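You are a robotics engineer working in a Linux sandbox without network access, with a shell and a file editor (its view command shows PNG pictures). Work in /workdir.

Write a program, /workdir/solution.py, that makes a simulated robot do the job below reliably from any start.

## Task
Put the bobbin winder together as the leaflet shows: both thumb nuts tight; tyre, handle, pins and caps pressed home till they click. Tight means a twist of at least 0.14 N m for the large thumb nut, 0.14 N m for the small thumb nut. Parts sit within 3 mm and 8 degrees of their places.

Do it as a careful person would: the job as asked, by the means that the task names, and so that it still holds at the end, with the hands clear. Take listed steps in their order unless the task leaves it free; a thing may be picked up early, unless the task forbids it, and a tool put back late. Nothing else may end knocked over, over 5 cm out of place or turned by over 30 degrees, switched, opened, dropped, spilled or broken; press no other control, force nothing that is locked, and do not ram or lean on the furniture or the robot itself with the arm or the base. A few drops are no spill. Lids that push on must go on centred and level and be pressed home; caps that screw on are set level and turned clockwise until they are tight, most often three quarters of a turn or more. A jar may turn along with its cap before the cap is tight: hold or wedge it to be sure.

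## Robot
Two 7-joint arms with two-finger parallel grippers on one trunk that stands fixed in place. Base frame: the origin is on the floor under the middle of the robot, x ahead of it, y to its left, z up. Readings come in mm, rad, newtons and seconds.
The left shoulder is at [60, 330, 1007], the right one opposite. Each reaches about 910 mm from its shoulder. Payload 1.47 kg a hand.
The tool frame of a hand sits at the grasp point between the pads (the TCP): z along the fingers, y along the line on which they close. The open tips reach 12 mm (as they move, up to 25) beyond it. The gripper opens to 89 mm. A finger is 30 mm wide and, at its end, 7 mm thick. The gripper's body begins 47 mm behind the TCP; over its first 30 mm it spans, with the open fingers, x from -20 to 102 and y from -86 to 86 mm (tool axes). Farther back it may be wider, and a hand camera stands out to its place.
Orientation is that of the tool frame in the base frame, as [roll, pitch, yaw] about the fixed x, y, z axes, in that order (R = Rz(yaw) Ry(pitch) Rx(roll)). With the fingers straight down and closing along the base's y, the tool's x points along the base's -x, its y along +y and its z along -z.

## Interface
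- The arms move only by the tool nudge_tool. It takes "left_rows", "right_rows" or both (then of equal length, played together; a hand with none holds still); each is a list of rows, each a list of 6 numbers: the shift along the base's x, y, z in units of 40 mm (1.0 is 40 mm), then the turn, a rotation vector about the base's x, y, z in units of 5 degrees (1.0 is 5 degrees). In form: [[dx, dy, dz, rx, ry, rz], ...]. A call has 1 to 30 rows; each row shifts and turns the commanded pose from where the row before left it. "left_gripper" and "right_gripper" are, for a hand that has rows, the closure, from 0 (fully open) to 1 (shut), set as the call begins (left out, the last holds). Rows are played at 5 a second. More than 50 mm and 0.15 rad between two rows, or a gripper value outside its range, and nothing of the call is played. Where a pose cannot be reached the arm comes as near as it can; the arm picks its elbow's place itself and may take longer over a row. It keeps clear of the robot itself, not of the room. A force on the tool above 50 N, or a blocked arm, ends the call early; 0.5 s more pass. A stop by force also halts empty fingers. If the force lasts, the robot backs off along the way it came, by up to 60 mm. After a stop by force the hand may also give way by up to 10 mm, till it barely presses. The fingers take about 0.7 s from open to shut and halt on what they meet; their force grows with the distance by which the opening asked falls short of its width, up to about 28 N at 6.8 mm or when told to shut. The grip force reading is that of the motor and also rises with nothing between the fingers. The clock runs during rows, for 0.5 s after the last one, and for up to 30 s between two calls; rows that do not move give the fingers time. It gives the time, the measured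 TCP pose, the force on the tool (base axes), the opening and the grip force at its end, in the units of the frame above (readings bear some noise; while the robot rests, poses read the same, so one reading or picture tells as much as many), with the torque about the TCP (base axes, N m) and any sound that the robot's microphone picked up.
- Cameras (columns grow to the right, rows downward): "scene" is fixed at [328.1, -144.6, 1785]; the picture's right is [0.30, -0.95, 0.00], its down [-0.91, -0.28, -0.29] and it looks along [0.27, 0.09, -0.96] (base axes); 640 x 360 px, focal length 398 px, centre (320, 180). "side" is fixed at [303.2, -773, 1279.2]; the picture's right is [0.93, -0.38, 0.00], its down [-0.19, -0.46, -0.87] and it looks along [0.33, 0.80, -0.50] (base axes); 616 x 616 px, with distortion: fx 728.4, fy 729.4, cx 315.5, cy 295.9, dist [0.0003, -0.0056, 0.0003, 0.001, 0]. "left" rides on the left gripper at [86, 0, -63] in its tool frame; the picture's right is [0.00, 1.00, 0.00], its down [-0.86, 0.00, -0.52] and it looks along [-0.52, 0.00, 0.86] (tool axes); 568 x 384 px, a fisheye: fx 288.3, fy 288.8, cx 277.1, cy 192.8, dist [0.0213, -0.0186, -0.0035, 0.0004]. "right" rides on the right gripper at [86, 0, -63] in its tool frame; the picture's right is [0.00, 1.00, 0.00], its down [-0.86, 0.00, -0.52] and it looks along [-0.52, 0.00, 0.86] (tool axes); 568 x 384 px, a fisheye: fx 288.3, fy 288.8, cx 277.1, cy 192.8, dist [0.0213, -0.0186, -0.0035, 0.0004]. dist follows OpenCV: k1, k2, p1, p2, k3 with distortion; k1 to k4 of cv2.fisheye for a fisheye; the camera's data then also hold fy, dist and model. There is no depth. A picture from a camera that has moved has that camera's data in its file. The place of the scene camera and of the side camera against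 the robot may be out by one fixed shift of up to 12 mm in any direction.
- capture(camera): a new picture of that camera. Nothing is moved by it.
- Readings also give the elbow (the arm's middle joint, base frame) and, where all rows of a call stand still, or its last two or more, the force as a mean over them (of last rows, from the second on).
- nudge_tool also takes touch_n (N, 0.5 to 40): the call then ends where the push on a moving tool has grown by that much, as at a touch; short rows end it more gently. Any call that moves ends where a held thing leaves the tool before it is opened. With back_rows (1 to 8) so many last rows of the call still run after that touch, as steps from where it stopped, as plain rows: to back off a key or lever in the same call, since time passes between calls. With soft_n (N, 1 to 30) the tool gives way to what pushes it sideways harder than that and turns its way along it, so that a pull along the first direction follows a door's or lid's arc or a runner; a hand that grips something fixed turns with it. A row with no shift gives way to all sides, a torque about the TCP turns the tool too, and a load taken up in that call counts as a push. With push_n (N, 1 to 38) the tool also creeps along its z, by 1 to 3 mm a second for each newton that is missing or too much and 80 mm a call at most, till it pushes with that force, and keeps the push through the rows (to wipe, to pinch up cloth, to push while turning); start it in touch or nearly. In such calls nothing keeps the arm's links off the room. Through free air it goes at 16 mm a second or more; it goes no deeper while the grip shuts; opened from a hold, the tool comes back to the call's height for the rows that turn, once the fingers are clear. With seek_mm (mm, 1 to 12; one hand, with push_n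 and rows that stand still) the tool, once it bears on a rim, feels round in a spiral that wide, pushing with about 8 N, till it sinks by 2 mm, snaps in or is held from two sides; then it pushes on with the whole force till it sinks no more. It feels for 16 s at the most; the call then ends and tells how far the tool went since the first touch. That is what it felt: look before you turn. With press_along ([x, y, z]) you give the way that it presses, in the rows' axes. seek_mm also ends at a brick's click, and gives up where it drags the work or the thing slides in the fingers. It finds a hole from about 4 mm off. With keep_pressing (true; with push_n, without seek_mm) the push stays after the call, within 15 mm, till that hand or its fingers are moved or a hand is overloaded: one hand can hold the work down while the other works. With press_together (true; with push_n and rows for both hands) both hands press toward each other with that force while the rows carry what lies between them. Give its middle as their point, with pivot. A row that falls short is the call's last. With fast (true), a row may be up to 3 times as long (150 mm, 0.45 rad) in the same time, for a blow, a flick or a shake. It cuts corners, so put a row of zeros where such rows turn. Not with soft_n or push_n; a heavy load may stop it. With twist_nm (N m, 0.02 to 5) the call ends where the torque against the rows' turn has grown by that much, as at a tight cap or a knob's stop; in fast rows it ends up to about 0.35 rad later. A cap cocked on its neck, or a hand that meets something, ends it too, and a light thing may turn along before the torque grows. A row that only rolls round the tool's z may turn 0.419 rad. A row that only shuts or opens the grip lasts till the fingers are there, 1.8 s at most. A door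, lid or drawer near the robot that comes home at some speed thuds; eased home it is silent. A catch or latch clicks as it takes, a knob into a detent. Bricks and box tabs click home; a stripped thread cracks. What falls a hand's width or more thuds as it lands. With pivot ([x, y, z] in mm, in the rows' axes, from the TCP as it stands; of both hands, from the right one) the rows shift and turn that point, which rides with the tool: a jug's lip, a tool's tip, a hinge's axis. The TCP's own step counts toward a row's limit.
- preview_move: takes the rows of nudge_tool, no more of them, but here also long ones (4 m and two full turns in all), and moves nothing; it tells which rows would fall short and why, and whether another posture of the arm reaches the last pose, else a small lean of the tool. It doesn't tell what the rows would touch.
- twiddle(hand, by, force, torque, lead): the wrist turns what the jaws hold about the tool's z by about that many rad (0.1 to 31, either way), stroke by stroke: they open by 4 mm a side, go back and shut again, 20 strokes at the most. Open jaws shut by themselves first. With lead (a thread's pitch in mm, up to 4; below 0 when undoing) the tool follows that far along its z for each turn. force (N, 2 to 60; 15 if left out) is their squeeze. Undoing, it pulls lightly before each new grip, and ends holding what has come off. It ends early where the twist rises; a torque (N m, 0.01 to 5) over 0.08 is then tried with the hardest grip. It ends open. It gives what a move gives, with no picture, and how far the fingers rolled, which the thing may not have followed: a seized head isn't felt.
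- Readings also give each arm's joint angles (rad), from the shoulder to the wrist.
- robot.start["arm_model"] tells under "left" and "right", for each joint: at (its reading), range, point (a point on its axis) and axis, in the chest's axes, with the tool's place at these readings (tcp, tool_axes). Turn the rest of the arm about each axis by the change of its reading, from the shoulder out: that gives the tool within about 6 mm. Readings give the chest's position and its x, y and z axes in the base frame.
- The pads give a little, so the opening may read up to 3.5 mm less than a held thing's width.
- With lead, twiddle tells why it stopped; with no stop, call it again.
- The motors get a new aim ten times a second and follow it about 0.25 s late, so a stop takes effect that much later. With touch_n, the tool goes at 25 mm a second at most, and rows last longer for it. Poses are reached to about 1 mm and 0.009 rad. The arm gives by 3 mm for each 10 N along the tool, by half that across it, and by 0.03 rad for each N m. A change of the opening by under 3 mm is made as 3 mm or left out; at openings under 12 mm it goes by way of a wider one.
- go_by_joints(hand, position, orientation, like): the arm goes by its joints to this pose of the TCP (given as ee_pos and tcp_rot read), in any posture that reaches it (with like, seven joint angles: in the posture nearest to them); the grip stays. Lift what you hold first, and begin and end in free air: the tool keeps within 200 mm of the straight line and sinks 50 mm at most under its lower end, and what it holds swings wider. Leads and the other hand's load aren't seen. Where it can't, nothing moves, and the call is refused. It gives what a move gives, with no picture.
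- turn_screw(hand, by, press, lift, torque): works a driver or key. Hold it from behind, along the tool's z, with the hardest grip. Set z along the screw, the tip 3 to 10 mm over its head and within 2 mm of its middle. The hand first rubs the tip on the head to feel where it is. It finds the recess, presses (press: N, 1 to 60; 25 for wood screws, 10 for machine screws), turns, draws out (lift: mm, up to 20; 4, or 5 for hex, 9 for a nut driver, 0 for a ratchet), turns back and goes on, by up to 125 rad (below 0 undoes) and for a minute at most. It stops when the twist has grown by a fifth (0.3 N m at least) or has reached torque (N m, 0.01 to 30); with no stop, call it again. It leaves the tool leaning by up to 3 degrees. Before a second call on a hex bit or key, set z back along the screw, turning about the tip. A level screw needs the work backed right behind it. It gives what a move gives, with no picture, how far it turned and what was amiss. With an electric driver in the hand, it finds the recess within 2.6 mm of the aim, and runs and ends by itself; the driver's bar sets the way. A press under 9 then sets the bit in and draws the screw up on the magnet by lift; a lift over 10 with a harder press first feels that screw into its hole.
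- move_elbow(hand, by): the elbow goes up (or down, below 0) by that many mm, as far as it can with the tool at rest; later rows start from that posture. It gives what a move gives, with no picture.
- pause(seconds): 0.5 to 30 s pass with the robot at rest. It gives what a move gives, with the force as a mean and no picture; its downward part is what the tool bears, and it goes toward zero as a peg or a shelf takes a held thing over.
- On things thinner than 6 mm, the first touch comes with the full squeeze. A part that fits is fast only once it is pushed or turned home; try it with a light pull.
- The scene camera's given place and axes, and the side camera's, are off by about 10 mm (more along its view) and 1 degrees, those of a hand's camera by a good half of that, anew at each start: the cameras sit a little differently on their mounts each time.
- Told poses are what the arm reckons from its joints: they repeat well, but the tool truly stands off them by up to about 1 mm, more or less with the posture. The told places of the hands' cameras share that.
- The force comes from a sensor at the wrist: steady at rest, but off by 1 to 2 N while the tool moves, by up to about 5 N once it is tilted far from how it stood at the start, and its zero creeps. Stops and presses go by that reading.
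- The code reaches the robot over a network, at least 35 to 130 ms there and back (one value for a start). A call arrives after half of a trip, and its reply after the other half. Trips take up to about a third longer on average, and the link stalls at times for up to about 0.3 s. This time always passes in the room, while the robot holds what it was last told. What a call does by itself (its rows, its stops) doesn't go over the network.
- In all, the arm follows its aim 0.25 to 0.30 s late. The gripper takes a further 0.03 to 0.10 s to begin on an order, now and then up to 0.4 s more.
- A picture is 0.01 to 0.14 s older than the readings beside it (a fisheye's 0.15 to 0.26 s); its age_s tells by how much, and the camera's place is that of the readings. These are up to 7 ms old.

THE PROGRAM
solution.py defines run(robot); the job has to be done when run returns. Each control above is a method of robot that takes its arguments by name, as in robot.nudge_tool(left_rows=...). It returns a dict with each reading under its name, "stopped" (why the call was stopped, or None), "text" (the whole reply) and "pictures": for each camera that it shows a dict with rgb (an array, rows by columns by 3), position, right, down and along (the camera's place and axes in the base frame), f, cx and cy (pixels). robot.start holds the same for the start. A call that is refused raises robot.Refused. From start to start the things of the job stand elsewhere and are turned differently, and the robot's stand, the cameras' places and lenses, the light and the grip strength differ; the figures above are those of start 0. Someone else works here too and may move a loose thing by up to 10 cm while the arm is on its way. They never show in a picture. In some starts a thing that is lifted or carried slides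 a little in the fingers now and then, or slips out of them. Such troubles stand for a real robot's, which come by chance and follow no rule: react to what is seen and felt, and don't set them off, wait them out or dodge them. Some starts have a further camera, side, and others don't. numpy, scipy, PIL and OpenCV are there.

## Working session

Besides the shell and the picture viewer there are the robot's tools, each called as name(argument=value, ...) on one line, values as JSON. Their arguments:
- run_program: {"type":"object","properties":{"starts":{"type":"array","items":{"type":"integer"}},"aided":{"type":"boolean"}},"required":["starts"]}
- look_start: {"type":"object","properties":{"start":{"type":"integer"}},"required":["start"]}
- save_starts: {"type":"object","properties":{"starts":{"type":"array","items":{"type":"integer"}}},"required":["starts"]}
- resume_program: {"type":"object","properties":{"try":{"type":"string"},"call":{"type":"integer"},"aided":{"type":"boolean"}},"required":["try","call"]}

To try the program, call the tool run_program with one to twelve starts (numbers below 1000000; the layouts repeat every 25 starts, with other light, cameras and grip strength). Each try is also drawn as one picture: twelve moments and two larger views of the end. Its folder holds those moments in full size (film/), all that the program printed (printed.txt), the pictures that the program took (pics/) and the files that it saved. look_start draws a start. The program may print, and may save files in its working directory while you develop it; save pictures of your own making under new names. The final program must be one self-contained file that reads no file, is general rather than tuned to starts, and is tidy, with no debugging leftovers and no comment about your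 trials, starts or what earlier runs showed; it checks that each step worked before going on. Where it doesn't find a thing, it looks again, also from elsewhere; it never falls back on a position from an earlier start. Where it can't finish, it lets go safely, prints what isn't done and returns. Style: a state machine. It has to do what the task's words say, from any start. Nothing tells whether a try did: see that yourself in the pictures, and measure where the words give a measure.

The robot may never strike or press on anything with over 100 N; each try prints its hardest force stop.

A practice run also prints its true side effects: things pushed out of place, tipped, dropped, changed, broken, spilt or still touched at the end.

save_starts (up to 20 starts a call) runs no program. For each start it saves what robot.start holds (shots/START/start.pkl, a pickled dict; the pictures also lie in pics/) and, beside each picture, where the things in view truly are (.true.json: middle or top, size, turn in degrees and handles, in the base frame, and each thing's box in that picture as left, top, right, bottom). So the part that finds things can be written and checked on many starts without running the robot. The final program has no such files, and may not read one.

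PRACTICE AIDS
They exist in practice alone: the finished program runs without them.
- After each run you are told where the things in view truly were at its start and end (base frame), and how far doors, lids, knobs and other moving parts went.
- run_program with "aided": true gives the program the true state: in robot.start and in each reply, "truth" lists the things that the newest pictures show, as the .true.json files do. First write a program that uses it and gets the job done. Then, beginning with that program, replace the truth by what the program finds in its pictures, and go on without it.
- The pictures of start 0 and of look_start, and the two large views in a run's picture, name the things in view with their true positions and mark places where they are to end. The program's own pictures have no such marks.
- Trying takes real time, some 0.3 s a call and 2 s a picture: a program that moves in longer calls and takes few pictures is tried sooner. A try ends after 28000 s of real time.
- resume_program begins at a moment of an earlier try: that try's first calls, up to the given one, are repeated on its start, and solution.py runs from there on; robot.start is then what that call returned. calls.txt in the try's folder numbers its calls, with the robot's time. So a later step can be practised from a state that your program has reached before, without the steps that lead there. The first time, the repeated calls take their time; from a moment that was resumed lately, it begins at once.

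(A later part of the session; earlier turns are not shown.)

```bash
        return NotImplemented
def revive(d):
    v=View.__new__(View); v.__dict__.update(d); f=glob.glob(v.file+'*.png'); v.rgb=cv2.imread(f[0])[...,::-1].copy() if f else None; return v
def dump(o,f): Pk(open(f,'wb')).dump(o)
def load(f,robot=None):
    u=pickle.Unpickler(open(f,'rb')); u.persistent_load=lambda k:robot if k[0]=='robot' else SINGLE[k]; return u.load()
def rundir(run,k=None): return glob.glob('/workdir/runs/%03d_start%s/'%(int(run),'*' if k is None else k))[0]
def st_repr(st):
    z=st.pose.rot[:,2]; return '[%s l%.0f to%.0f y%.0f %s o%.0f c%.1f]'%(st.arm.side[0],angle(z,-UP),wrap(heading(z)-st.arm.joints.azimuth(st.pose.p)),np.degrees(np.arcsin(st.pose.rot[2,1])),'top' if st.pose.rot[2,0]>=0 else 'low',st.opening,st.cost)
Stance.__repr__=st_repr
class Spy:
    def __init__(s,robot,n=0): s.robot=robot; s.start=robot.start; s.Refused=robot.Refused; s.n=n; s.job=None; s.clock=0; s.truth={}
    def __getattr__(s,name):
        def call(**a):
            s.n+=1; r=getattr(s.robot,name)(**a); s.clock=r.get('clock',0)
            ex=' '.join(l for l in r['text'].split('\n') if l and not l.startswith(('left_','right_','clock','chest','left joints','right joints')))
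            ex=ex.replace('the force on the tool changed by as much as was asked','TOUCH').split('; the commanded')[0][:200]
            if name=='nudge_tool':
                h='left' if 'left_rows' in a else 'right'; opts={k:v for k,v in a.items() if k in('touch_n','push_n','twist_nm')}
                if opts or ex or a.get(h+'_gripper')==1 or abs(r[h+'_wrist_force'][2])>4:
                    arm=[x for x in s.job.arms if x.side==h][0]; P=Pose(np.array(r[h+'_ee_pos'])+arm.offset,Rotation.from_euler('xyz',r[h+'_tcp_rot']).as_matrix())
                    w=s.job.room.base.into(arm.held.moved(P).foot if arm.held else P.p) if s.job.room else P.p
                    print('    #%d'%s.n,'foot' if arm.held else 'tcp',w.round(1),'F',np.round(r[h+'_wrist_force'],1),'w',r[h+'_gripper_width'],opts or '',ex)
            elif ex and name!='capture': print('    #%d'%s.n,name,ex)
            return r
        return call
def play(robot,frm=None,call=None,until=None,edit=None):
    sys.stdout=open('out.txt','w',1); spy=Spy(robot,call or 0); ims=[]; t0=time.process_time(); os.makedirs('ck',exist_ok=True)
    if frm is None: job,state=Job(spy),State.CALIBRATE
    else:
        job,state=load(sorted(glob.glob(rundir(*frm)+'ck/%04d_*.pkl'%call))[0],spy)
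        for a in job.arms: a.read(robot.start)
    spy.job=job
    look=Arm.look
    def looking(a): v=look(a); v.file=os.getcwd()+'/pics/%03d_'%spy.n; return v
    Arm.look=looking
    def show_(patch,shape,fit,text,extra=''):
        ims.append(overlay(patch,[(shape,fit)],170,'%d %s %s\n%s'%(spy.n,text,'%.2f'%fit.match if hasattr(fit,'match') else '',extra))); mont(ims,10,'fits.png')
    def state_(job,state):
        print('%s #%d %s t=%.0f cpu=%.0f'%(state.name,spy.n,job.steps[0].kind.name if job.steps else '',spy.clock,time.process_time()-t0))
        if not glob.glob('ck/%04d_*'%spy.n): dump((job,state),'ck/%04d_%s.pkl'%(spy.n,state.name))
        if until and until(job,state): raise SystemExit
    def error_(e):
        if not isinstance(e,Setback): traceback.print_exc(file=sys.stdout)
    def fs(f): return ' '.join('%s:%.0f'%(k.name.replace(' ','_'),s.score) for k,s in f.sightings.items())
    def survey_(job,views):
        dump((job.room,views),'ck/survey_%04d.pkl'%spy.n)
        for f in job.finds:
            if f.kind or f.best.score>12: print('   find',f.kind and f.kind.name,f.body.centre.round(),'tilt %.0f'%angle(f.body.axis,UP),fs(f))
    def inspect_(job,old,new,views):
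        dump((job.room,old,views,job.steps),'ck/inspect_%04d.pkl'%spy.n)
        if new:
            s=new.sightings.get(old.body.kind,new.best); b=s.body; print('   seen',b.kind.name,b.centre.round(1),'moved',(b.centre-old.body.centre).round(1),'tilt %.0f hd %.0f m %.2f c %.2f'%(angle(b.axis,UP),heading(b.axis),s.match,s.colour),fs(new))
        else: b=old.body; print('   nothing at',b.kind.name,b.centre.round())
        for v in views: show_(Patch(v,b.centre,b.shape.size+10),b.shape,b,'insp',b.kind.name)
    def verify_(job,seat,seen,views):
        dump((job.room,job.step,seat,views),'ck/verify_%04d.pkl'%spy.n)
        for v in views: show_(Patch(v,seat.centre,seat.shape.size+10),seat.shape,seen.body,'ver %.2f'%seen.match,seat.kind.name)
    HOOKS.update(log=print,show=show_,state=state_,error=error_,survey=survey_,inspect=inspect_,verify=verify_)
    if edit: state=edit(job,state) or state
    try: job.run(state)
    except SystemExit: pass
    print('END t=%.0f cpu=%.0f'%(spy.clock,time.process_time()-t0))
EOF
cat > solution.py <<'EOF'
import sys; sys.path.insert(0,'/workdir/dev')
from harness import play
def run(robot): play(robot)
EOF
cd dev; python3 -c "import harness"; python3 -m pyflakes --version 2>/dev/null
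```

```text
/dev/vda        252G  2.5G   79G   4% /
```

```bash
cd /workdir && ls && wc -l src/*.py dev/*.py && cat solution.py && cat dev/harness.py && cat dev/sum.sh dev/short.sh
```

```text
dev
pics
runs
shots
solution.py
src
start0
   120 src/s10_geom.py
   137 src/s20_shape.py
   134 src/s25_parts.py
   245 src/s30_view.py
   172 src/s35_base.py
    99 src/s40_kin.py
   174 src/s45_room.py
   315 src/s50_find.py
   174 src/s60_arm.py
   355 src/s70_plan.py
   596 src/s80_job.py
    44 dev/aid.py
    41 dev/ba0.py
    12 dev/ba1.py
    44 dev/base0.py
    32 dev/cam0.py
    38 dev/collect.py
    15 dev/crops.py
     9 dev/data.py
    29 dev/dims.py
    35 dev/dims2.py
    25 dev/draw.py
    27 dev/e1.py
    33 dev/ex.py
    17 dev/feat.py
    78 dev/harness.py
    16 dev/kin0.py
   133 dev/lab.py
    15 dev/mont.py
    17 dev/ortho.py
    36 dev/p1.py
     7 dev/p2.py
    17 dev/prof.py
    44 dev/sides.py
     5 dev/t1.py
    12 dev/t10.py
    13 dev/t11.py
    26 dev/t2.py
    26 dev/t3.py
    20 dev/t4.py
    11 dev/t5.py
    23 dev/t6.py
    17 dev/t7.py
    13 dev/t8.py
    13 dev/t9.py
  3464 total
import sys; sys.path.insert(0,'/workdir/dev')
from harness import play
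def run(robot): play(robot)
import sys,os,glob,pickle,time,traceback; sys.path[:0]=['/workdir/src','/workdir/dev']
import s10_geom, s80_job
from s80_job import *
from draw import overlay
from mont import mont
np.set_printoptions(precision=2,suppress=True,linewidth=250,legacy='1.25')
SINGLE={('k',k.name):k for k in KINDS}; SINGLE.update({('s',k.name):k.shape for k in KINDS}); SINGLE.update({('t',i):s for i,s in enumerate(LEAFLET)})
SINGLE.update({('f',i):s for i,s in enumerate([*FIXTURES.values(),PEG,SOCKET,BOSS])})
IDS={id(v):k for k,v in SINGLE.items()}
class Pk(pickle.Pickler):
    def persistent_id(s,o):
        if id(o) in IDS: return IDS[id(o)]
        if isinstance(o,Spy): return ('robot',0)
    def reducer_override(s,o):
        if isinstance(o,View): d=dict(vars(o)); d['rgb']=None; d['mask']=None; return (revive,(d,))
        return NotImplemented
def revive(d):
    v=View.__new__(View); v.__dict__.update(d); f=glob.glob(v.file+'*.png'); v.rgb=cv2.imread(f[0])[...,::-1].copy() if f else None; return v
def dump(o,f): Pk(open(f,'wb')).dump(o)
def load(f,robot=None):
    u=pickle.Unpickler(open(f,'rb')); u.persistent_load=lambda k:robot if k[0]=='robot' else SINGLE[k]; return u.load()
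def rundir(run,k=None): return glob.glob('/workdir/runs/%03d_start%s/'%(int(run),'*' if k is None else k))[0]
def st_repr(st):
    z=st.pose.rot[:,2]; return '[%s l%.0f to%.0f y%.0f %s o%.0f c%.1f]'%(st.arm.side[0],angle(z,-UP),wrap(heading(z)-st.arm.joints.azimuth(st.pose.p)),np.degrees(np.arcsin(st.pose.rot[2,1])),'top' if st.pose.rot[2,0]>=0 else 'low',st.opening,st.cost)
Stance.__repr__=st_repr
class Spy:
    def __init__(s,robot,n=0): s.robot=robot; s.start=robot.start; s.Refused=robot.Refused; s.n=n; s.job=None; s.clock=0; s.truth={}
    def __getattr__(s,name):
        def call(**a):
            s.n+=1; r=getattr(s.robot,name)(**a); s.clock=r.get('clock',0)
            ex=' '.join(l for l in r['text'].split('\n') if l and not l.startswith(('left_','right_','clock','chest','left joints','right joints')))
            ex=ex.replace('the force on the tool changed by as much as was asked','TOUCH').split('; the commanded')[0][:200]
            if name=='nudge_tool':
                h='left' if 'left_rows' in a else 'right'; opts={k:v for k,v in a.items() if k in('touch_n','push_n','twist_nm')}
                if opts or ex or a.get(h+'_gripper')==1 or abs(r[h+'_wrist_force'][2])>4:
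                    arm=[x for x in s.job.arms if x.side==h][0]; P=Pose(np.array(r[h+'_ee_pos'])+arm.offset,Rotation.from_euler('xyz',r[h+'_tcp_rot']).as_matrix())
                    w=s.job.room.base.into(arm.held.moved(P).foot if arm.held else P.p) if s.job.room else P.p
                    print('    #%d'%s.n,'foot' if arm.held else 'tcp',w.round(1),'F',np.round(r[h+'_wrist_force'],1),'w',r[h+'_gripper_width'],opts or '',ex)
            elif ex and name!='capture': print('    #%d'%s.n,name,ex)
            return r
        return call
def play(robot,frm=None,call=None,until=None,edit=None):
    sys.stdout=open('out.txt','w',1); spy=Spy(robot,call or 0); ims=[]; t0=time.process_time(); os.makedirs('ck',exist_ok=True)
    if frm is None: job,state=Job(spy),State.CALIBRATE
    else:
        job,state=load(sorted(glob.glob(rundir(*frm)+'ck/%04d_*.pkl'%call))[0],spy)
        for a in job.arms: a.read(robot.start)
    spy.job=job
    look=Arm.look
    def looking(a): v=look(a); v.file=os.getcwd()+'/pics/%03d_'%spy.n; return v
    Arm.look=looking
    def show_(patch,shape,fit,text,extra=''):
        ims.append(overlay(patch,[(shape,fit)],170,'%d %s %s\n%s'%(spy.n,text,'%.2f'%fit.match if hasattr(fit,'match') else '',extra))); mont(ims,10,'fits.png')
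    def state_(job,state):
        print('%s #%d %s t=%.0f cpu=%.0f'%(state.name,spy.n,job.steps[0].kind.name if job.steps else '',spy.clock,time.process_time()-t0))
        if not glob.glob('ck/%04d_*'%spy.n): dump((job,state),'ck/%04d_%s.pkl'%(spy.n,state.name))
        if until and until(job,state): raise SystemExit
    def error_(e):
        if not isinstance(e,Setback): traceback.print_exc(file=sys.stdout)
    def fs(f): return ' '.join('%s:%.0f'%(k.name.replace(' ','_'),s.score) for k,s in f.sightings.items())
    def survey_(job,views):
        dump((job.room,views),'ck/survey_%04d.pkl'%spy.n)
        for f in job.finds:
            if f.kind or f.best.score>12: print('   find',f.kind and f.kind.name,f.body.centre.round(),'tilt %.0f'%angle(f.body.axis,UP),fs(f))
    def inspect_(job,old,new,views):
        dump((job.room,old,views,job.steps),'ck/inspect_%04d.pkl'%spy.n)
        if new:
            s=new.sightings.get(old.body.kind,new.best); b=s.body; print('   seen',b.kind.name,b.centre.round(1),'moved',(b.centre-old.body.centre).round(1),'tilt %.0f hd %.0f m %.2f c %.2f'%(angle(b.axis,UP),heading(b.axis),s.match,s.colour),fs(new))
        else: b=old.body; print('   nothing at',b.kind.name,b.centre.round())
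        for v in views: show_(Patch(v,b.centre,b.shape.size+10),b.shape,b,'insp',b.kind.name)
    def verify_(job,seat,seen,views):
        dump((job.room,job.step,seat,views),'ck/verify_%04d.pkl'%spy.n)
        for v in views: show_(Patch(v,seat.centre,seat.shape.size+10),seat.shape,seen.body,'ver %.2f'%seen.match,seat.kind.name)
    HOOKS.update(log=print,show=show_,state=state_,error=error_,survey=survey_,inspect=inspect_,verify=verify_)
    if edit: state=edit(job,state) or state
    try: job.run(state)
    except SystemExit: pass
    print('END t=%.0f cpu=%.0f'%(spy.clock,time.process_time()-t0))
#!/bin/bash
cut -c1-${2:-210} /workdir/runs/$1*/out.txt
#!/bin/bash
cat "$@" | cut -c1-220 | sed 's/ytilt/y/g; s/cam //g; s/open/o/g; s/lean/l/g; s/  */ /g'
```

```bash
cd /workdir && cat src/s80_job.py
```

```text
from s70_plan import *
# ----------------------------------------------------------------------------
# The job, as a state machine
# ----------------------------------------------------------------------------

# Views for calibrating: shift from the base's middle toward the arm, lean, roll and distance.
CALIBRATION_VIEWS = ((0, 31, 0, 230), (40, 20, 70, 200), (40, 15, 130, 190), (0, 48, 0, 200),
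                     (40, 20, -70, 200), (40, 15, -130, 190), (50, 15, 0, 190))
SEAT_SLACK = 1.5        # the hand is planned to stop this far short of the seat
TIGHT = 0.21            # N m; half as much again as the task asks
CRANK_SLACK = 3.5
MOST_SETBACKS, MOST_SURVEYS, MOST_MOVES, MOST_PRESSES, MOST_TURNS = 8, 4, 12, 3, 10    # for each step


class State(Enum):
    CALIBRATE = auto()      # find the base, and from it how each camera sits on its hand
    SURVEY = auto()         # map the table and find the loose parts
    INSPECT = auto()        # look closely at the part that is next
    PLAN = auto()           # choose a grip, or a neighbour that has to go first
    PICK = auto()
    SET_DOWN = auto()       # leave the part on the table, to be gripped anew
    FIT = auto()            # bring the part onto its post
    PRESS = auto()
    SCREW = auto()
    VERIFY = auto()
    TURN_WHEEL = auto()     # bring the crank to where the leaflet shows it
    RECOVER = auto()
    LEAVE = auto()
    END = auto()


class Job:
    """Each state is the method of the same name, which returns the next state or raises a Setback."""

    def __init__(self, robot):
        self.arms = [Arm(robot, side) for side in ('left', 'right')]
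        self.arm = self.arms[0]     # the one that is away from home
        self.room = None
        self.steps = list(LEAFLET)  # still to do
        self.finds = []
        self.errands = []           # finds to be moved aside first
        self.target = self.carry = None
        self.proud = 0.0            # how far the part on its post still is above its seat
        self.felt_home = False
        self.count = Counter()

    def run(self, state=State.CALIBRATE):
        while state is not State.END:
            HOOKS.get('state', lambda *a: 0)(self, state)  #DEV
            try:
                state = getattr(self, state.name.lower())()
            except Exception as setback:
                HOOKS.get('error', lambda *a: 0)(setback)  #DEV
                print(f'Setback in {state.name}: {setback}')
                self.count['setbacks'] += 1
                beyond = self.count['setbacks'] - MOST_SETBACKS
                state = State.RECOVER if beyond <= 0 else State.LEAVE if beyond <= 3 else State.END
        missing = ', '.join(step.kind.name for step in self.steps)
        print(f'Not done: {missing}.' if missing else 'The bobbin winder is put together.')

    @property
    def step(self):
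        return self.steps[0]

    # --- helpers

    def planner(self, body):
        return Planner(self.arms, self.room, body, self.count['setbacks'])

    def use(self, arm):
        """Gives the table to this arm."""
        if arm is not self.arm:
            self.arm.travel(self.arm.home, self.room)
        self.arm = arm
        return arm

    def spend(self, what, most):
        """Counts an attempt, and tells whether it is still allowed in this step."""
        self.count[what] += 1
        return self.count[what] <= most

    def sort_finds(self):
        """Decides what each find is, and enters the likely ones in the room."""
        identify(self.finds, [step.kind for step in self.steps if step not in self.room.fitted])
        self.room.loose = [find.body for find in self.finds if find.kind or find.best.score > CLEAR_SCORE]

    def replace_find(self, old, new):
        self.finds = [find for find in self.finds + [new] if find not in (old, None)]
        self.errands = [new if find is old else find for find in self.errands if new or find is not old]
        self.sort_finds()

    def note(self, body):
        """Enters a part that has just been left somewhere."""
        self.replace_find(None, Find({body.kind: Sighting(body, 1.0, 1.0, CLEAR_SCORE)}))

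    def track_base(self, view, point):
        """Brings the base to where this view sees it, most exactly at this point; gives the shift there."""
        base = self.room.base
        seen, count = base_in_view(view, base)
        for guess in base_guesses(view, base.p[2])[:2]:
            if guess.rot[:, 0] @ base.rot[:, 0] < 0:
                guess = guess.turned(turn([0, 0, 180]), guess.p)
            other, other_count = base_in_view(view, guess, (9, 5, 3, 2), (3.0, 0.25))
            if other_count > max(count + 12, 45):
                seen, count = other, other_count
        spot = base.into(point)[:2]
        if count >= 25:
            seen = levelled(seen, spot)
            self.room.move_base(Pose(np.r_[seen.p[:2], base.p[2]], seen.rot))
        log('   base', count, self.room.base.p, round(heading(self.room.base.rot[:, 0]), 2))  #DEV
        return self.room.base.out([*spot, 0]) - base.out([*spot, 0])

    def close_views(self, body):
        """Two close views of the body, by the arm that is at work if it is not much the farther one."""
        planner = self.planner(body)
        for arm in sorted(self.arms, key=lambda arm: norm(arm.joints.shoulder - body.centre) - 60 * (arm is self.arm)):
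            poses = planner.viewpoints(arm)
            if poses:
                self.use(arm)
                views = []
                for pose in sorted(poses, key=lambda pose: norm(rotvec_of(pose.rot @ arm.pose.rot.T))):
                    arm.open_to(0)
                    arm.travel(pose, self.room)
                    views.append(arm.look())
                return views
        raise Setback(f'no camera gets near the {body.kind.name}')

    def hover(self, stance):
        """Brings the hand over a body on the base, and gives the stance's pose as the base is seen from there."""
        arm = self.use(stance.arm)
        arm.open_to(stance.opening)
        arm.travel(stance.pose.shifted(UP * (HOVER + self.proud)), self.room)
        shift = self.track_base(arm.look(), stance.body.centre)
        if norm(shift) > 8:
            raise Setback('the base has been moved')
        return stance.pose.shifted(shift)

    def finishing(self):
        """The state that follows once the part is on its post."""
        if self.step.finish is Finish.CLICK and not self.felt_home and self.count['presses'] < MOST_PRESSES:
            return State.PRESS
        return State.SCREW if self.step.finish is Finish.SCREW and not self.felt_home else State.VERIFY

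    def step_done(self):
        print(f'Fitted: {self.steps.pop(0).kind.name}')
        self.count.clear()
        self.felt_home, self.proud = False, 0.0
        return State.INSPECT if self.steps else State.LEAVE

    # --- getting to know the place

    def calibrate(self):
        for arm in self.arms:
            if not arm.is_at(arm.home):
                arm.swing(arm.home, arm.joints.posture(arm.home, 0)[0])
            arm.open_to(0)
        for arm in self.arms:
            if not arm.calibrated:
                self.calibrate_camera(self.use(arm))
        return State.SURVEY

    def locate_base(self, arm, heights):
        """Looks for the base from high up, from one place after the other."""
        for ahead, aside in ((620, -200), (620, 50), (470, -200), (470, 50), (560, -400)):
            pose = aimed(arm.joints.shoulder + [ahead, arm.sign * aside, -250], hand_frame(0, 31), 380)
            arm.swing(pose, arm.joints.posture(pose, 0)[0])
            base = search_base(arm.look(), heights)
            if base:
                return base
        raise Setback('the base is not in sight')

    def calibrate_camera(self, arm):
        base = self.locate_base(arm, arm.joints.shoulder[2] - 250 + np.array([0, -30, 30, -60, 60, -90]))
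        room, views = Room(base), []
        for aside, lean, roll, distance in CALIBRATION_VIEWS:
            point = base.p + [0, arm.sign * aside, 0]
            poses = [aimed(point, hand_frame(arm.joints.azimuth(point), lean + more, roll), distance) for more in range(0, 30, 5)]
            poses = [pose.shifted(UP * max(base.p[2] + 100 - pose.p[2], 0)) for pose in poses]
            pose = next((pose for pose in poses if arm.posture(pose, room)[0] is not None), None)
            if pose:
                arm.travel(pose, room)
                views.append(arm.look())
        _, base, trusted = calibrate(views, base)
        if not trusted:
            raise Setback(f'the pictures of the {arm.side} camera do not agree')
        room = Room(faced(base, views))
        arm.mount, base, _ = calibrate(views, room.base, self.feel_height(arm, room))
        arm.cast = colour_cast([view.correct(arm.mount) for view in views], base)
        log('  calibrated', arm.side, arm.mount, base.p, room.base.p)  #DEV
        if self.room is None:
            self.room = Room(base)
        else:
            gap = self.room.base.p - base.p
            arm.offset = gap if norm(gap) < 4 else gap * UP
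            self.room.move_base(base.shifted(arm.offset))
        arm.calibrated = True
        arm.rest()

    def feel_height(self, arm, room):
        """Touches bare places of the base with the finger tips, and gives its height, or None."""
        for spot in ((-38, 15 * arm.sign - 10), (38, -25)):
            point = room.base.out([*spot, 0])
            rot = hand_frame(arm.joints.azimuth(point), 20 if spot[0] > 0 else 15)
            pose = Pose(point - rot @ [-PAD_HALF, 0, tip_reach(0)], rot)
            if arm.posture(pose, room)[0] is not None:
                arm.travel(pose.shifted(UP * HOVER), room)
                arm.descend(pose.shifted(UP * 5), 4, 0)
                if not arm.stopped:
                    arm.shift(-UP * 10, pace=0.5, touch_n=3)
                touched = arm.stopped
                arm.rest()
                height = arm.pose.out(hand_points(arm.width)[0])[:, 2].min()
                arm.rise(HOVER + 10)
                if touched and abs(height - point[2]) < 4:
                    return height
        return None

    def survey(self):
        if not self.spend('surveys', MOST_SURVEYS):
            return State.LEAVE
        room, views = self.room, []
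        if self.finds or room.fitted:
            self.arm.travel(self.arm.home, room)
            base = self.locate_base(self.arm, [room.base.p[2]])
            if base.rot[:, 0] @ room.base.rot[:, 0] < 0:
                base = base.turned(turn([0, 0, 180]), base.p)
            if norm(base.p[:2] - room.base.p[:2]) > 2:
                room.move_base(Pose(np.r_[base.p[:2], room.base.p[2]], base.rot))
        other = self.count['surveys'] % 2 == 0
        for arm in sorted(self.arms, key=lambda arm: arm is not self.arm):
            views += self.sweep_table(self.use(arm), other)
        mosaic = Mosaic(views, room)
        area = map_room(mosaic, room)
        kinds = [step.kind for step in self.steps if step not in room.fitted]
        self.finds = find_parts(views, mosaic, area, room, kinds)
        self.sort_finds()
        HOOKS.get('survey', lambda *a: 0)(self, views)  #DEV
        self.errands = [find for find in self.finds if find.kind and self.will_be_shut_in(find.body)]
        return State.INSPECT

    def sweep_table(self, arm, other):
        """Views from above of the arm's half of the table; `other` takes them from between the usual places."""
        room, relief, views = self.room, self.room.overview(), []
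        arm.open_to(0)
        for row, aside in enumerate(range(0 if other else 60, 600, 140)):
            for ahead in ((-225, -110, 10) if other else (-170, -50, 70))[::-1 if row % 2 else 1]:
                point = np.array([room.base.p[0] + ahead, room.base.p[1] + arm.sign * aside, room.table])
                pose = aimed(point, hand_frame(arm.joints.azimuth(point) / 2, 31), 200 if other else 220)
                pose = pose.shifted(UP * max(32 - relief.gap(pose.out(arm.cloud()), 12), 0))
                if arm.posture(pose, room)[0] is not None:
                    arm.travel(pose, room)
                    views.append(arm.look())
        return views

    def will_be_shut_in(self, body):
        """Whether the parts that go on the base before this one will make it much harder to grip."""
        if norm(body.centre - self.room.base.p) > 280:
            return False
        later = copy.copy(self.room)
        earlier = itertools.takewhile(lambda step: step.kind is not body.kind, LEAFLET)
        later.fitted = {step: self.room.seat_of(step) for step in earlier}
        cost = Planner(self.arms, later, body).grasp_cost()
        return cost > 6 and cost > Planner(self.arms, self.room, body).grasp_cost() + 2.5

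    # --- fetching a part

    def inspect(self):
        kind = self.step.kind
        choices = [find for find in self.finds if find.kind is kind]
        needed = sum(step.kind is kind for step in self.steps)
        if self.felt_home and sum(find.claim(kind) > 0.85 for find in choices) < needed:
            self.room.fitted[self.step] = self.room.seat_of(self.step)
            self.sort_finds()
            return self.step_done()
        self.felt_home = False
        if not choices:
            return State.SURVEY
        old = self.errands[-1] if self.errands else max(choices, key=lambda find: find.claim(kind))
        views = self.close_views(old.body)
        new = find_again(old, views, self.room, [step.kind for step in self.steps])
        HOOKS.get('inspect', lambda *a: 0)(self, old, new, views)  #DEV
        if new:
            new.sightings = {other: seen for other, seen in new.sightings.items() if new.claim(other) > 0.45}
            new = new if new.sightings else None
        self.replace_find(old, new)
        if new is None or not (new in self.errands or new.kind is kind):
            return State.INSPECT if self.spend('moves', MOST_MOVES) else State.LEAVE
        if new.kind is WHEEL:
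            new.body.crank = find_crank(new.body, views, False, range(0, 360, 2))[0]
        self.target = new
        return State.PLAN

    def plan(self):
        if not self.spend('moves', MOST_MOVES):
            return State.LEAVE
        body = self.target.body
        planner = self.planner(body)
        hindrance = self.hindrance(planner)
        if hindrance:
            self.errands.append(hindrance)
            return State.INSPECT
        if self.target in self.errands:
            self.errands.remove(self.target)
            self.carry = planner.aside()
            return State.PICK if self.carry else State.INSPECT
        seat = self.room.seat_of(self.step)
        self.carry = planner.first_carry(replace(seat, centre=seat.centre + UP * SEAT_SLACK))
        if not self.carry:
            raise Setback(f'there is no way to grip the {body.kind.name}')
        return State.PICK

    def hindrance(self, planner):
        """A loose neighbour that lies on the target or keeps the fingers from it, or None."""
        body = planner.body
        near = [find for find in self.finds if find.body in self.room.loose and find.body is not body
                and find not in self.errands and not self.count[find.kind]
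                and norm(find.body.centre - body.centre) < body.shape.size + find.body.shape.size + 35]
        own = Relief(body.centre, 150, np.inf)
        own.heights[own.cells(body.points())] = body.centre[2]
        gains = {find: 10.0 * np.any(find.body.points()[:, 2] > own.under(find.body.points()) + 3) for find in near}
        cost = planner.grasp_cost() if near else 0
        if cost > 7:
            gains = {find: max(gain, cost - planner.grasp_cost([find.body])) for find, gain in gains.items()}
        worst = max(gains, key=gains.get, default=None)
        if worst is None or gains[worst] < 3:
            return None
        self.count[worst.kind] += 1
        return worst

    def pick(self):
        take = self.carry.take
        arm, body = self.use(take.arm), take.body
        log('  carry %.1f grip %.1f' % (self.carry.cost, take.grip.cost), take, self.carry.put)  #DEV
        arm.open_to(take.opening)
        arm.travel(take.pose.shifted(UP * HOVER), self.room)
        patch = Patch(arm.look(), body.centre, body.shape.size + 10)
        fit = refine(body.shape, [patch], Fit(body.centre, body.axis), spread=(1.2, 1.2, 0.3), lean=0.5)
        show(patch, body.shape, fit, 'hover'); log('   hover', fit.centre - body.centre, '%.2f %.0f' % (fit.match, fit.evidence))  #DEV
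        if fit.match < 0.16 and fit.evidence < -4:
            raise Setback(f'the {body.kind.name} is no longer there')
        shift = (fit.centre - body.centre) * [1, 1, 0] * np.clip(fit.match / 0.15 - 1, 0, 1)
        pose = take.pose.shifted(shift)
        arm.descend(pose, 4)
        if not arm.is_at(pose, 2.5):
            raise Setback(f'the fingers met something on their way to the {body.kind.name}')
        arm.grip(take.grip.width, body.kind.name)
        arm.held = replace(body, centre=body.centre + shift).moved(arm.pose.inverse())
        arm.held.centre[1], arm.held.axis = 0, unit(arm.held.axis * [1, 0, 1])
        self.replace_find(self.target, None)
        arm.rise(HOVER, pace=8)
        on_base = (np.abs(self.room.base.into(self.carry.put.body.centre)[:2]) < BASE_HALF).all()
        return State.FIT if on_base else State.SET_DOWN

    def set_down(self):
        self.lay_down(self.carry.put)
        return State.INSPECT

    def lay_down(self, put):
        arm = self.arm
        arm.travel(put.pose.shifted(UP * HOVER), self.room)
        arm.descend(put.pose.shifted(-UP * 3), 2.5, 9)
        body = replace(put.body, centre=np.r_[arm.load().centre[:2], put.body.centre[2]])
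        if angle(body.axis, UP) < body.shape.tipping:
            body = replace(body, centre=body.centre + UP * (body.shape.height / 2 - body.shape.depth(body.axis)), axis=UP)
        arm.open_to(put.opening)
        self.note(body)
        arm.rise(HOVER)

    # --- mounting it

    def fit(self):
        arm, step, put = self.arm, self.step, self.carry.put
        arm.clicked = False
        for push in (8, 12, 18):
            self.line_up()
            arm.descend(self.poised(step.entry - 3), 4)
            if not arm.stopped:
                arm.descend(self.poised(step.seat - 3), 4, 9)
            if not self.is_on():
                arm.play([STILL] * 3, push_n=push, seek_mm=4, press_along=[0, 0, -1])
            if self.is_on():
                break
            arm.rise(step.entry + 8 - self.foot_height(), pace=5)
        else:
            raise Setback(f'the {step.kind.name} does not go onto its place')
        self.proud = max(self.foot_height() - step.seat, 0)
        self.felt_home = arm.clicked if step.finish is Finish.CLICK else step.finish is Finish.REST
        self.room.fitted[step] = replace(self.room.seat_of(step), crank=arm.load().crank)
        arm.open_to(put.opening)
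        arm.rise(max(HOVER, step.entry - step.seat + 10))
        return self.finishing()

    def line_up(self):
        """Holds the part over its post, looks at both, and brings it down to just above the entry."""
        arm, step, room, put = self.arm, self.step, self.room, self.carry.put
        for _ in range(2):
            seat = room.seat_of(step)
            top = max(room.relief(seat.centre, 80).under(seat.points()).max(), room.base.p[2] + step.entry)
            pose = put.pose.shifted(seat.centre - put.body.centre + UP * (top + 14 - seat.foot[2]))
            arm.glide(pose) if norm((pose.p - arm.pose.p)[:2]) < 8 and arm.is_at(pose, 60) else arm.travel(pose, room)
            view = arm.look()
            if norm(self.track_base(view, seat.centre)) < 8:
                break
        if step.post is CRANK_POST:
            crank, match = find_crank(room.wheel(), [view], False, np.arange(-8, 8.1, 0.5))
            log('   crank', heading(room.wheel().crank), heading(crank), match)  #DEV
            room.wheel().crank = crank if match > 0.25 else room.wheel().crank
        self.look_in_hand(view)
        arm.glide_free(self.poised(top + 8 - room.base.p[2]), pace=5)

    def look_in_hand(self, view):
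        """Corrects where the part sits between the fingers, also if it has slid."""
        arm, load = self.arm, self.arm.load()
        patch = Patch(view, load.centre, load.shape.size + 16)
        closing = arm.pose.rot[:, 1]
        was_up = arm.pose.rot @ self.carry.take.pose.rot[2]
        sideways = unit(cross(closing, was_up))
        frame = np.array([sideways, closing, cross(sideways, closing)]).T
        fit = refine(load.shape, [patch], Fit(load.centre, load.axis), spread=(2, 0.7, 0.5), lean=1, frame=frame)
        slid = max((refine(load.shape, [patch], Fit(load.centre - UP * down, load.axis), spread=(1.5, 0.7, 1.5), lean=3,
                           frame=frame) for down in (-3, 0, 3, 6, 9)), key=lambda fit: fit.evidence)
        show(patch, load.shape, fit, 'held'); log('   held', fit.centre - load.centre, '%.1f m %.2f' % (angle(fit.axis, load.axis), fit.match), 'slid', slid.centre - load.centre, '%.1f m %.2f' % (angle(slid.axis, load.axis), slid.match))  #DEV
        if slid.match > fit.match + 0.12:
            fit = slid
        if fit.match > 0.2:
            arm.held = replace(load, centre=fit.centre, axis=fit.axis).moved(arm.pose.inverse())

    def poised(self, height):
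        """The tool's pose that holds the part upright over its post, with its foot at this height over the base."""
        load, seat = self.arm.load(), self.room.seat_of(self.step)
        upright = self.arm.pose.turned(turn_between(load.axis, UP), load.foot)
        return upright.shifted(seat.foot + UP * (height - self.step.seat) - load.foot)

    def foot_height(self):
        return self.arm.load().foot[2] - self.room.base.p[2]

    def is_on(self):
        """Whether the held part is as far down its post as the fingers have to bring it."""
        step = self.step
        enough = {Finish.REST: step.seat + SEAT_SLACK + 1, Finish.CLICK: step.seat + 5, Finish.SCREW: step.entry - 3}
        return self.arm.clicked or self.foot_height() < min(enough[step.finish], step.entry - 3)

    def press(self):
        self.count['presses'] += 1
        body = self.room.fitted[self.step]
        stance = self.planner(body).press()
        if not stance:
            raise Setback(f'the fingers cannot get at the {body.kind.name}')
        log('  press', stance)  #DEV
        pose = self.hover(stance).shifted(-UP * PRESS_START)
        arm, most = self.arm, 38 + 3 * self.count['presses']
        arm.clicked = False
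        arm.rest()
        zero, way = arm.force, np.zeros(3)
        arm.descend(pose.shifted(-UP * 3), 4, self.proud + 8)
        for _ in range(20):
            force = arm.force - zero
            if arm.clicked or force[2] > most or arm.pose.p[2] < pose.p[2] - 4:
                break
            move = np.r_[0.22 * force[:2], -min(5, (most + 3 - force[2]) / 1.6)]
            arm.shift(move, pace=2.5)
            way += move
            if arm.stopped:
                way[:] = 0
                break
        self.felt_home, self.proud = arm.clicked, 0.0
        arm.shift(UP * 2 - way, pace=5)
        arm.rise(max(HOVER, self.step.entry - self.step.seat))
        return self.finishing()

    def screw(self):
        step, nut = self.step, self.room.fitted[self.step]
        stance = self.planner(nut).sweep(105)
        if not stance:
            raise Setback(f'the fingers cannot get at the {nut.kind.name}')
        log('  sweep', stance.sweep, stance)  #DEV
        start, arm = self.hover(stance), self.arm
        arm.descend(start.shifted(UP * self.proud), 4)
        feed = step.pitch * stance.sweep / 360
        for stroke in range(int((self.proud + 3 * step.pitch) / feed)):
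            for _ in range(2):
                if not arm.is_at(start.shifted(UP * self.proud), 1.0):
                    arm.orbit(start.shifted(UP * self.proud), nut.centre + UP * self.proud)
            zero = arm.force, arm.torque
            arm.grip(stance.grip.width, nut.kind.name)
            arm.shift(-UP * (feed + (stroke < 2)), [0, 0, -stance.sweep], pivot=(nut.centre - arm.pose.p).tolist(), twist_nm=0.12)
            self.proud = max(self.proud - feed, 0)
            self.felt_home = bool(arm.stopped) and self.tighten(nut, zero)
            arm.open_to(stance.opening)
            if self.felt_home:
                break
        arm.rise(HOVER)
        return State.VERIFY

    def tighten(self, nut, zero):
        """Turns on in small steps, and tells whether the twist came up to what is wanted."""
        arm = self.arm
        for _ in range(16):
            twist = (arm.torque - zero[1] + cross(arm.pose.p - nut.centre, arm.force - zero[0]) / 1000)[2]
            log('   twist %.3f' % twist)  #DEV
            if twist > TIGHT:
                return True
            arm.shift(np.zeros(3), [0, 0, -2], pivot=(nut.centre - arm.pose.p).tolist())
        return False

    def verify(self):
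        step, room = self.step, self.room
        seat = room.fitted[step]
        views = self.close_views(seat)
        self.track_base(views[-1], seat.centre)
        if step.post in (WHEEL_POST, CRANK_POST) and room.wheel():
            wheel = room.wheel()
            crank, match = find_crank(wheel, views, step.post is CRANK_POST, np.arange(0, 360, 1.5))
            log('   crank', wheel.crank is not None and heading(wheel.crank), heading(crank), match)  #DEV
            wheel.crank = crank if match > 0.2 else wheel.crank
            seat.centre = room.seat_of(step).centre
        seen = find_on_post(step, seat, views)
        HOOKS.get('verify', lambda *a: 0)(self, seat, seen, views)  #DEV
        self.proud = max(seen.body.centre[2] - seat.centre[2], 0)
        if seen.match < 0.24 or seen.colour < 0.15:
            del room.fitted[step]
            return State.SURVEY
        if step.finish is Finish.SCREW and not (self.felt_home and self.proud < 3):
            self.felt_home = False
            raise Setback(f'the {step.kind.name} is not tight yet')
        if self.proud > 3 and not (self.felt_home and step.finish is Finish.CLICK):
            del room.fitted[step]
            self.felt_home = False
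            self.note(seen.body)
            raise Setback(f'the {step.kind.name} has not gone all the way down')
        if step.finish is Finish.CLICK and not self.felt_home and self.count['presses'] < MOST_PRESSES:
            return State.PRESS
        if step.post in (WHEEL_POST, CRANK_POST) and room.wheel() and abs(self.crank_error()) > CRANK_SLACK:
            if self.spend('turns', MOST_TURNS):
                return State.TURN_WHEEL
        return self.step_done()

    def crank_error(self):
        return wrap(heading(self.room.wheel().crank) - heading(self.room.base.rot[:, 0]) - CRANK_HEADING)

    def turn_wheel(self):
        wheel, error = self.room.wheel(), self.crank_error()
        stance = self.planner(wheel).sweep(abs(error))
        if not stance:
            self.count['turns'] = MOST_TURNS
            return State.VERIFY
        log('  wheel', error, stance.sweep, stance)  #DEV
        by = -np.clip(error, -stance.sweep, stance.sweep)
        if by > 0:
            stance = replace(stance, pose=stance.pose.turned(turn([0, 0, -stance.sweep]), wheel.centre))
        self.proud = 0.0
        pose, arm = self.hover(stance), self.arm
        arm.descend(pose, 4)
        if not arm.is_at(pose, 2.5):
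            raise Setback('the fingers met something on their way to the hub')
        arm.grip(stance.grip.width, 'hub')
        arm.shift(np.zeros(3), [0, 0, by], pivot=(wheel.centre - arm.pose.p).tolist(), twist_nm=0.5)
        wheel.crank = turn([0, 0, by]) @ wheel.crank
        arm.open_to(stance.opening)
        arm.rise(HOVER)
        return State.VERIFY

    # --- when things go wrong, and at the end

    def let_go(self):
        """Takes the hand up and away, leaves what it holds on the table, and brings the arm home."""
        arm = self.arm
        if arm.gripping and arm.held is None:
            arm.open_to(arm.width + 6)
        if arm.pose.p[2] < arm.home.p[2] - 20:
            arm.shift(UP * 50, pace=10)
        if arm.held is not None:
            put = self.planner(arm.held).put_down(arm)
            if not put:
                raise Setback(f'there is no room to put the {arm.held.kind.name} down')
            self.lay_down(put)
        if self.room:
            arm.travel(arm.home, self.room)

    def recover(self):
        self.let_go()
        if not all(arm.calibrated for arm in self.arms):
            return State.CALIBRATE
        if self.step in self.room.fitted:
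            return self.finishing()
        return State.INSPECT

    def leave(self):
        self.let_go()
        for arm in self.arms:
            arm.open_to(OPEN)
        return State.END


def run(robot):
    Job(robot).run()
```

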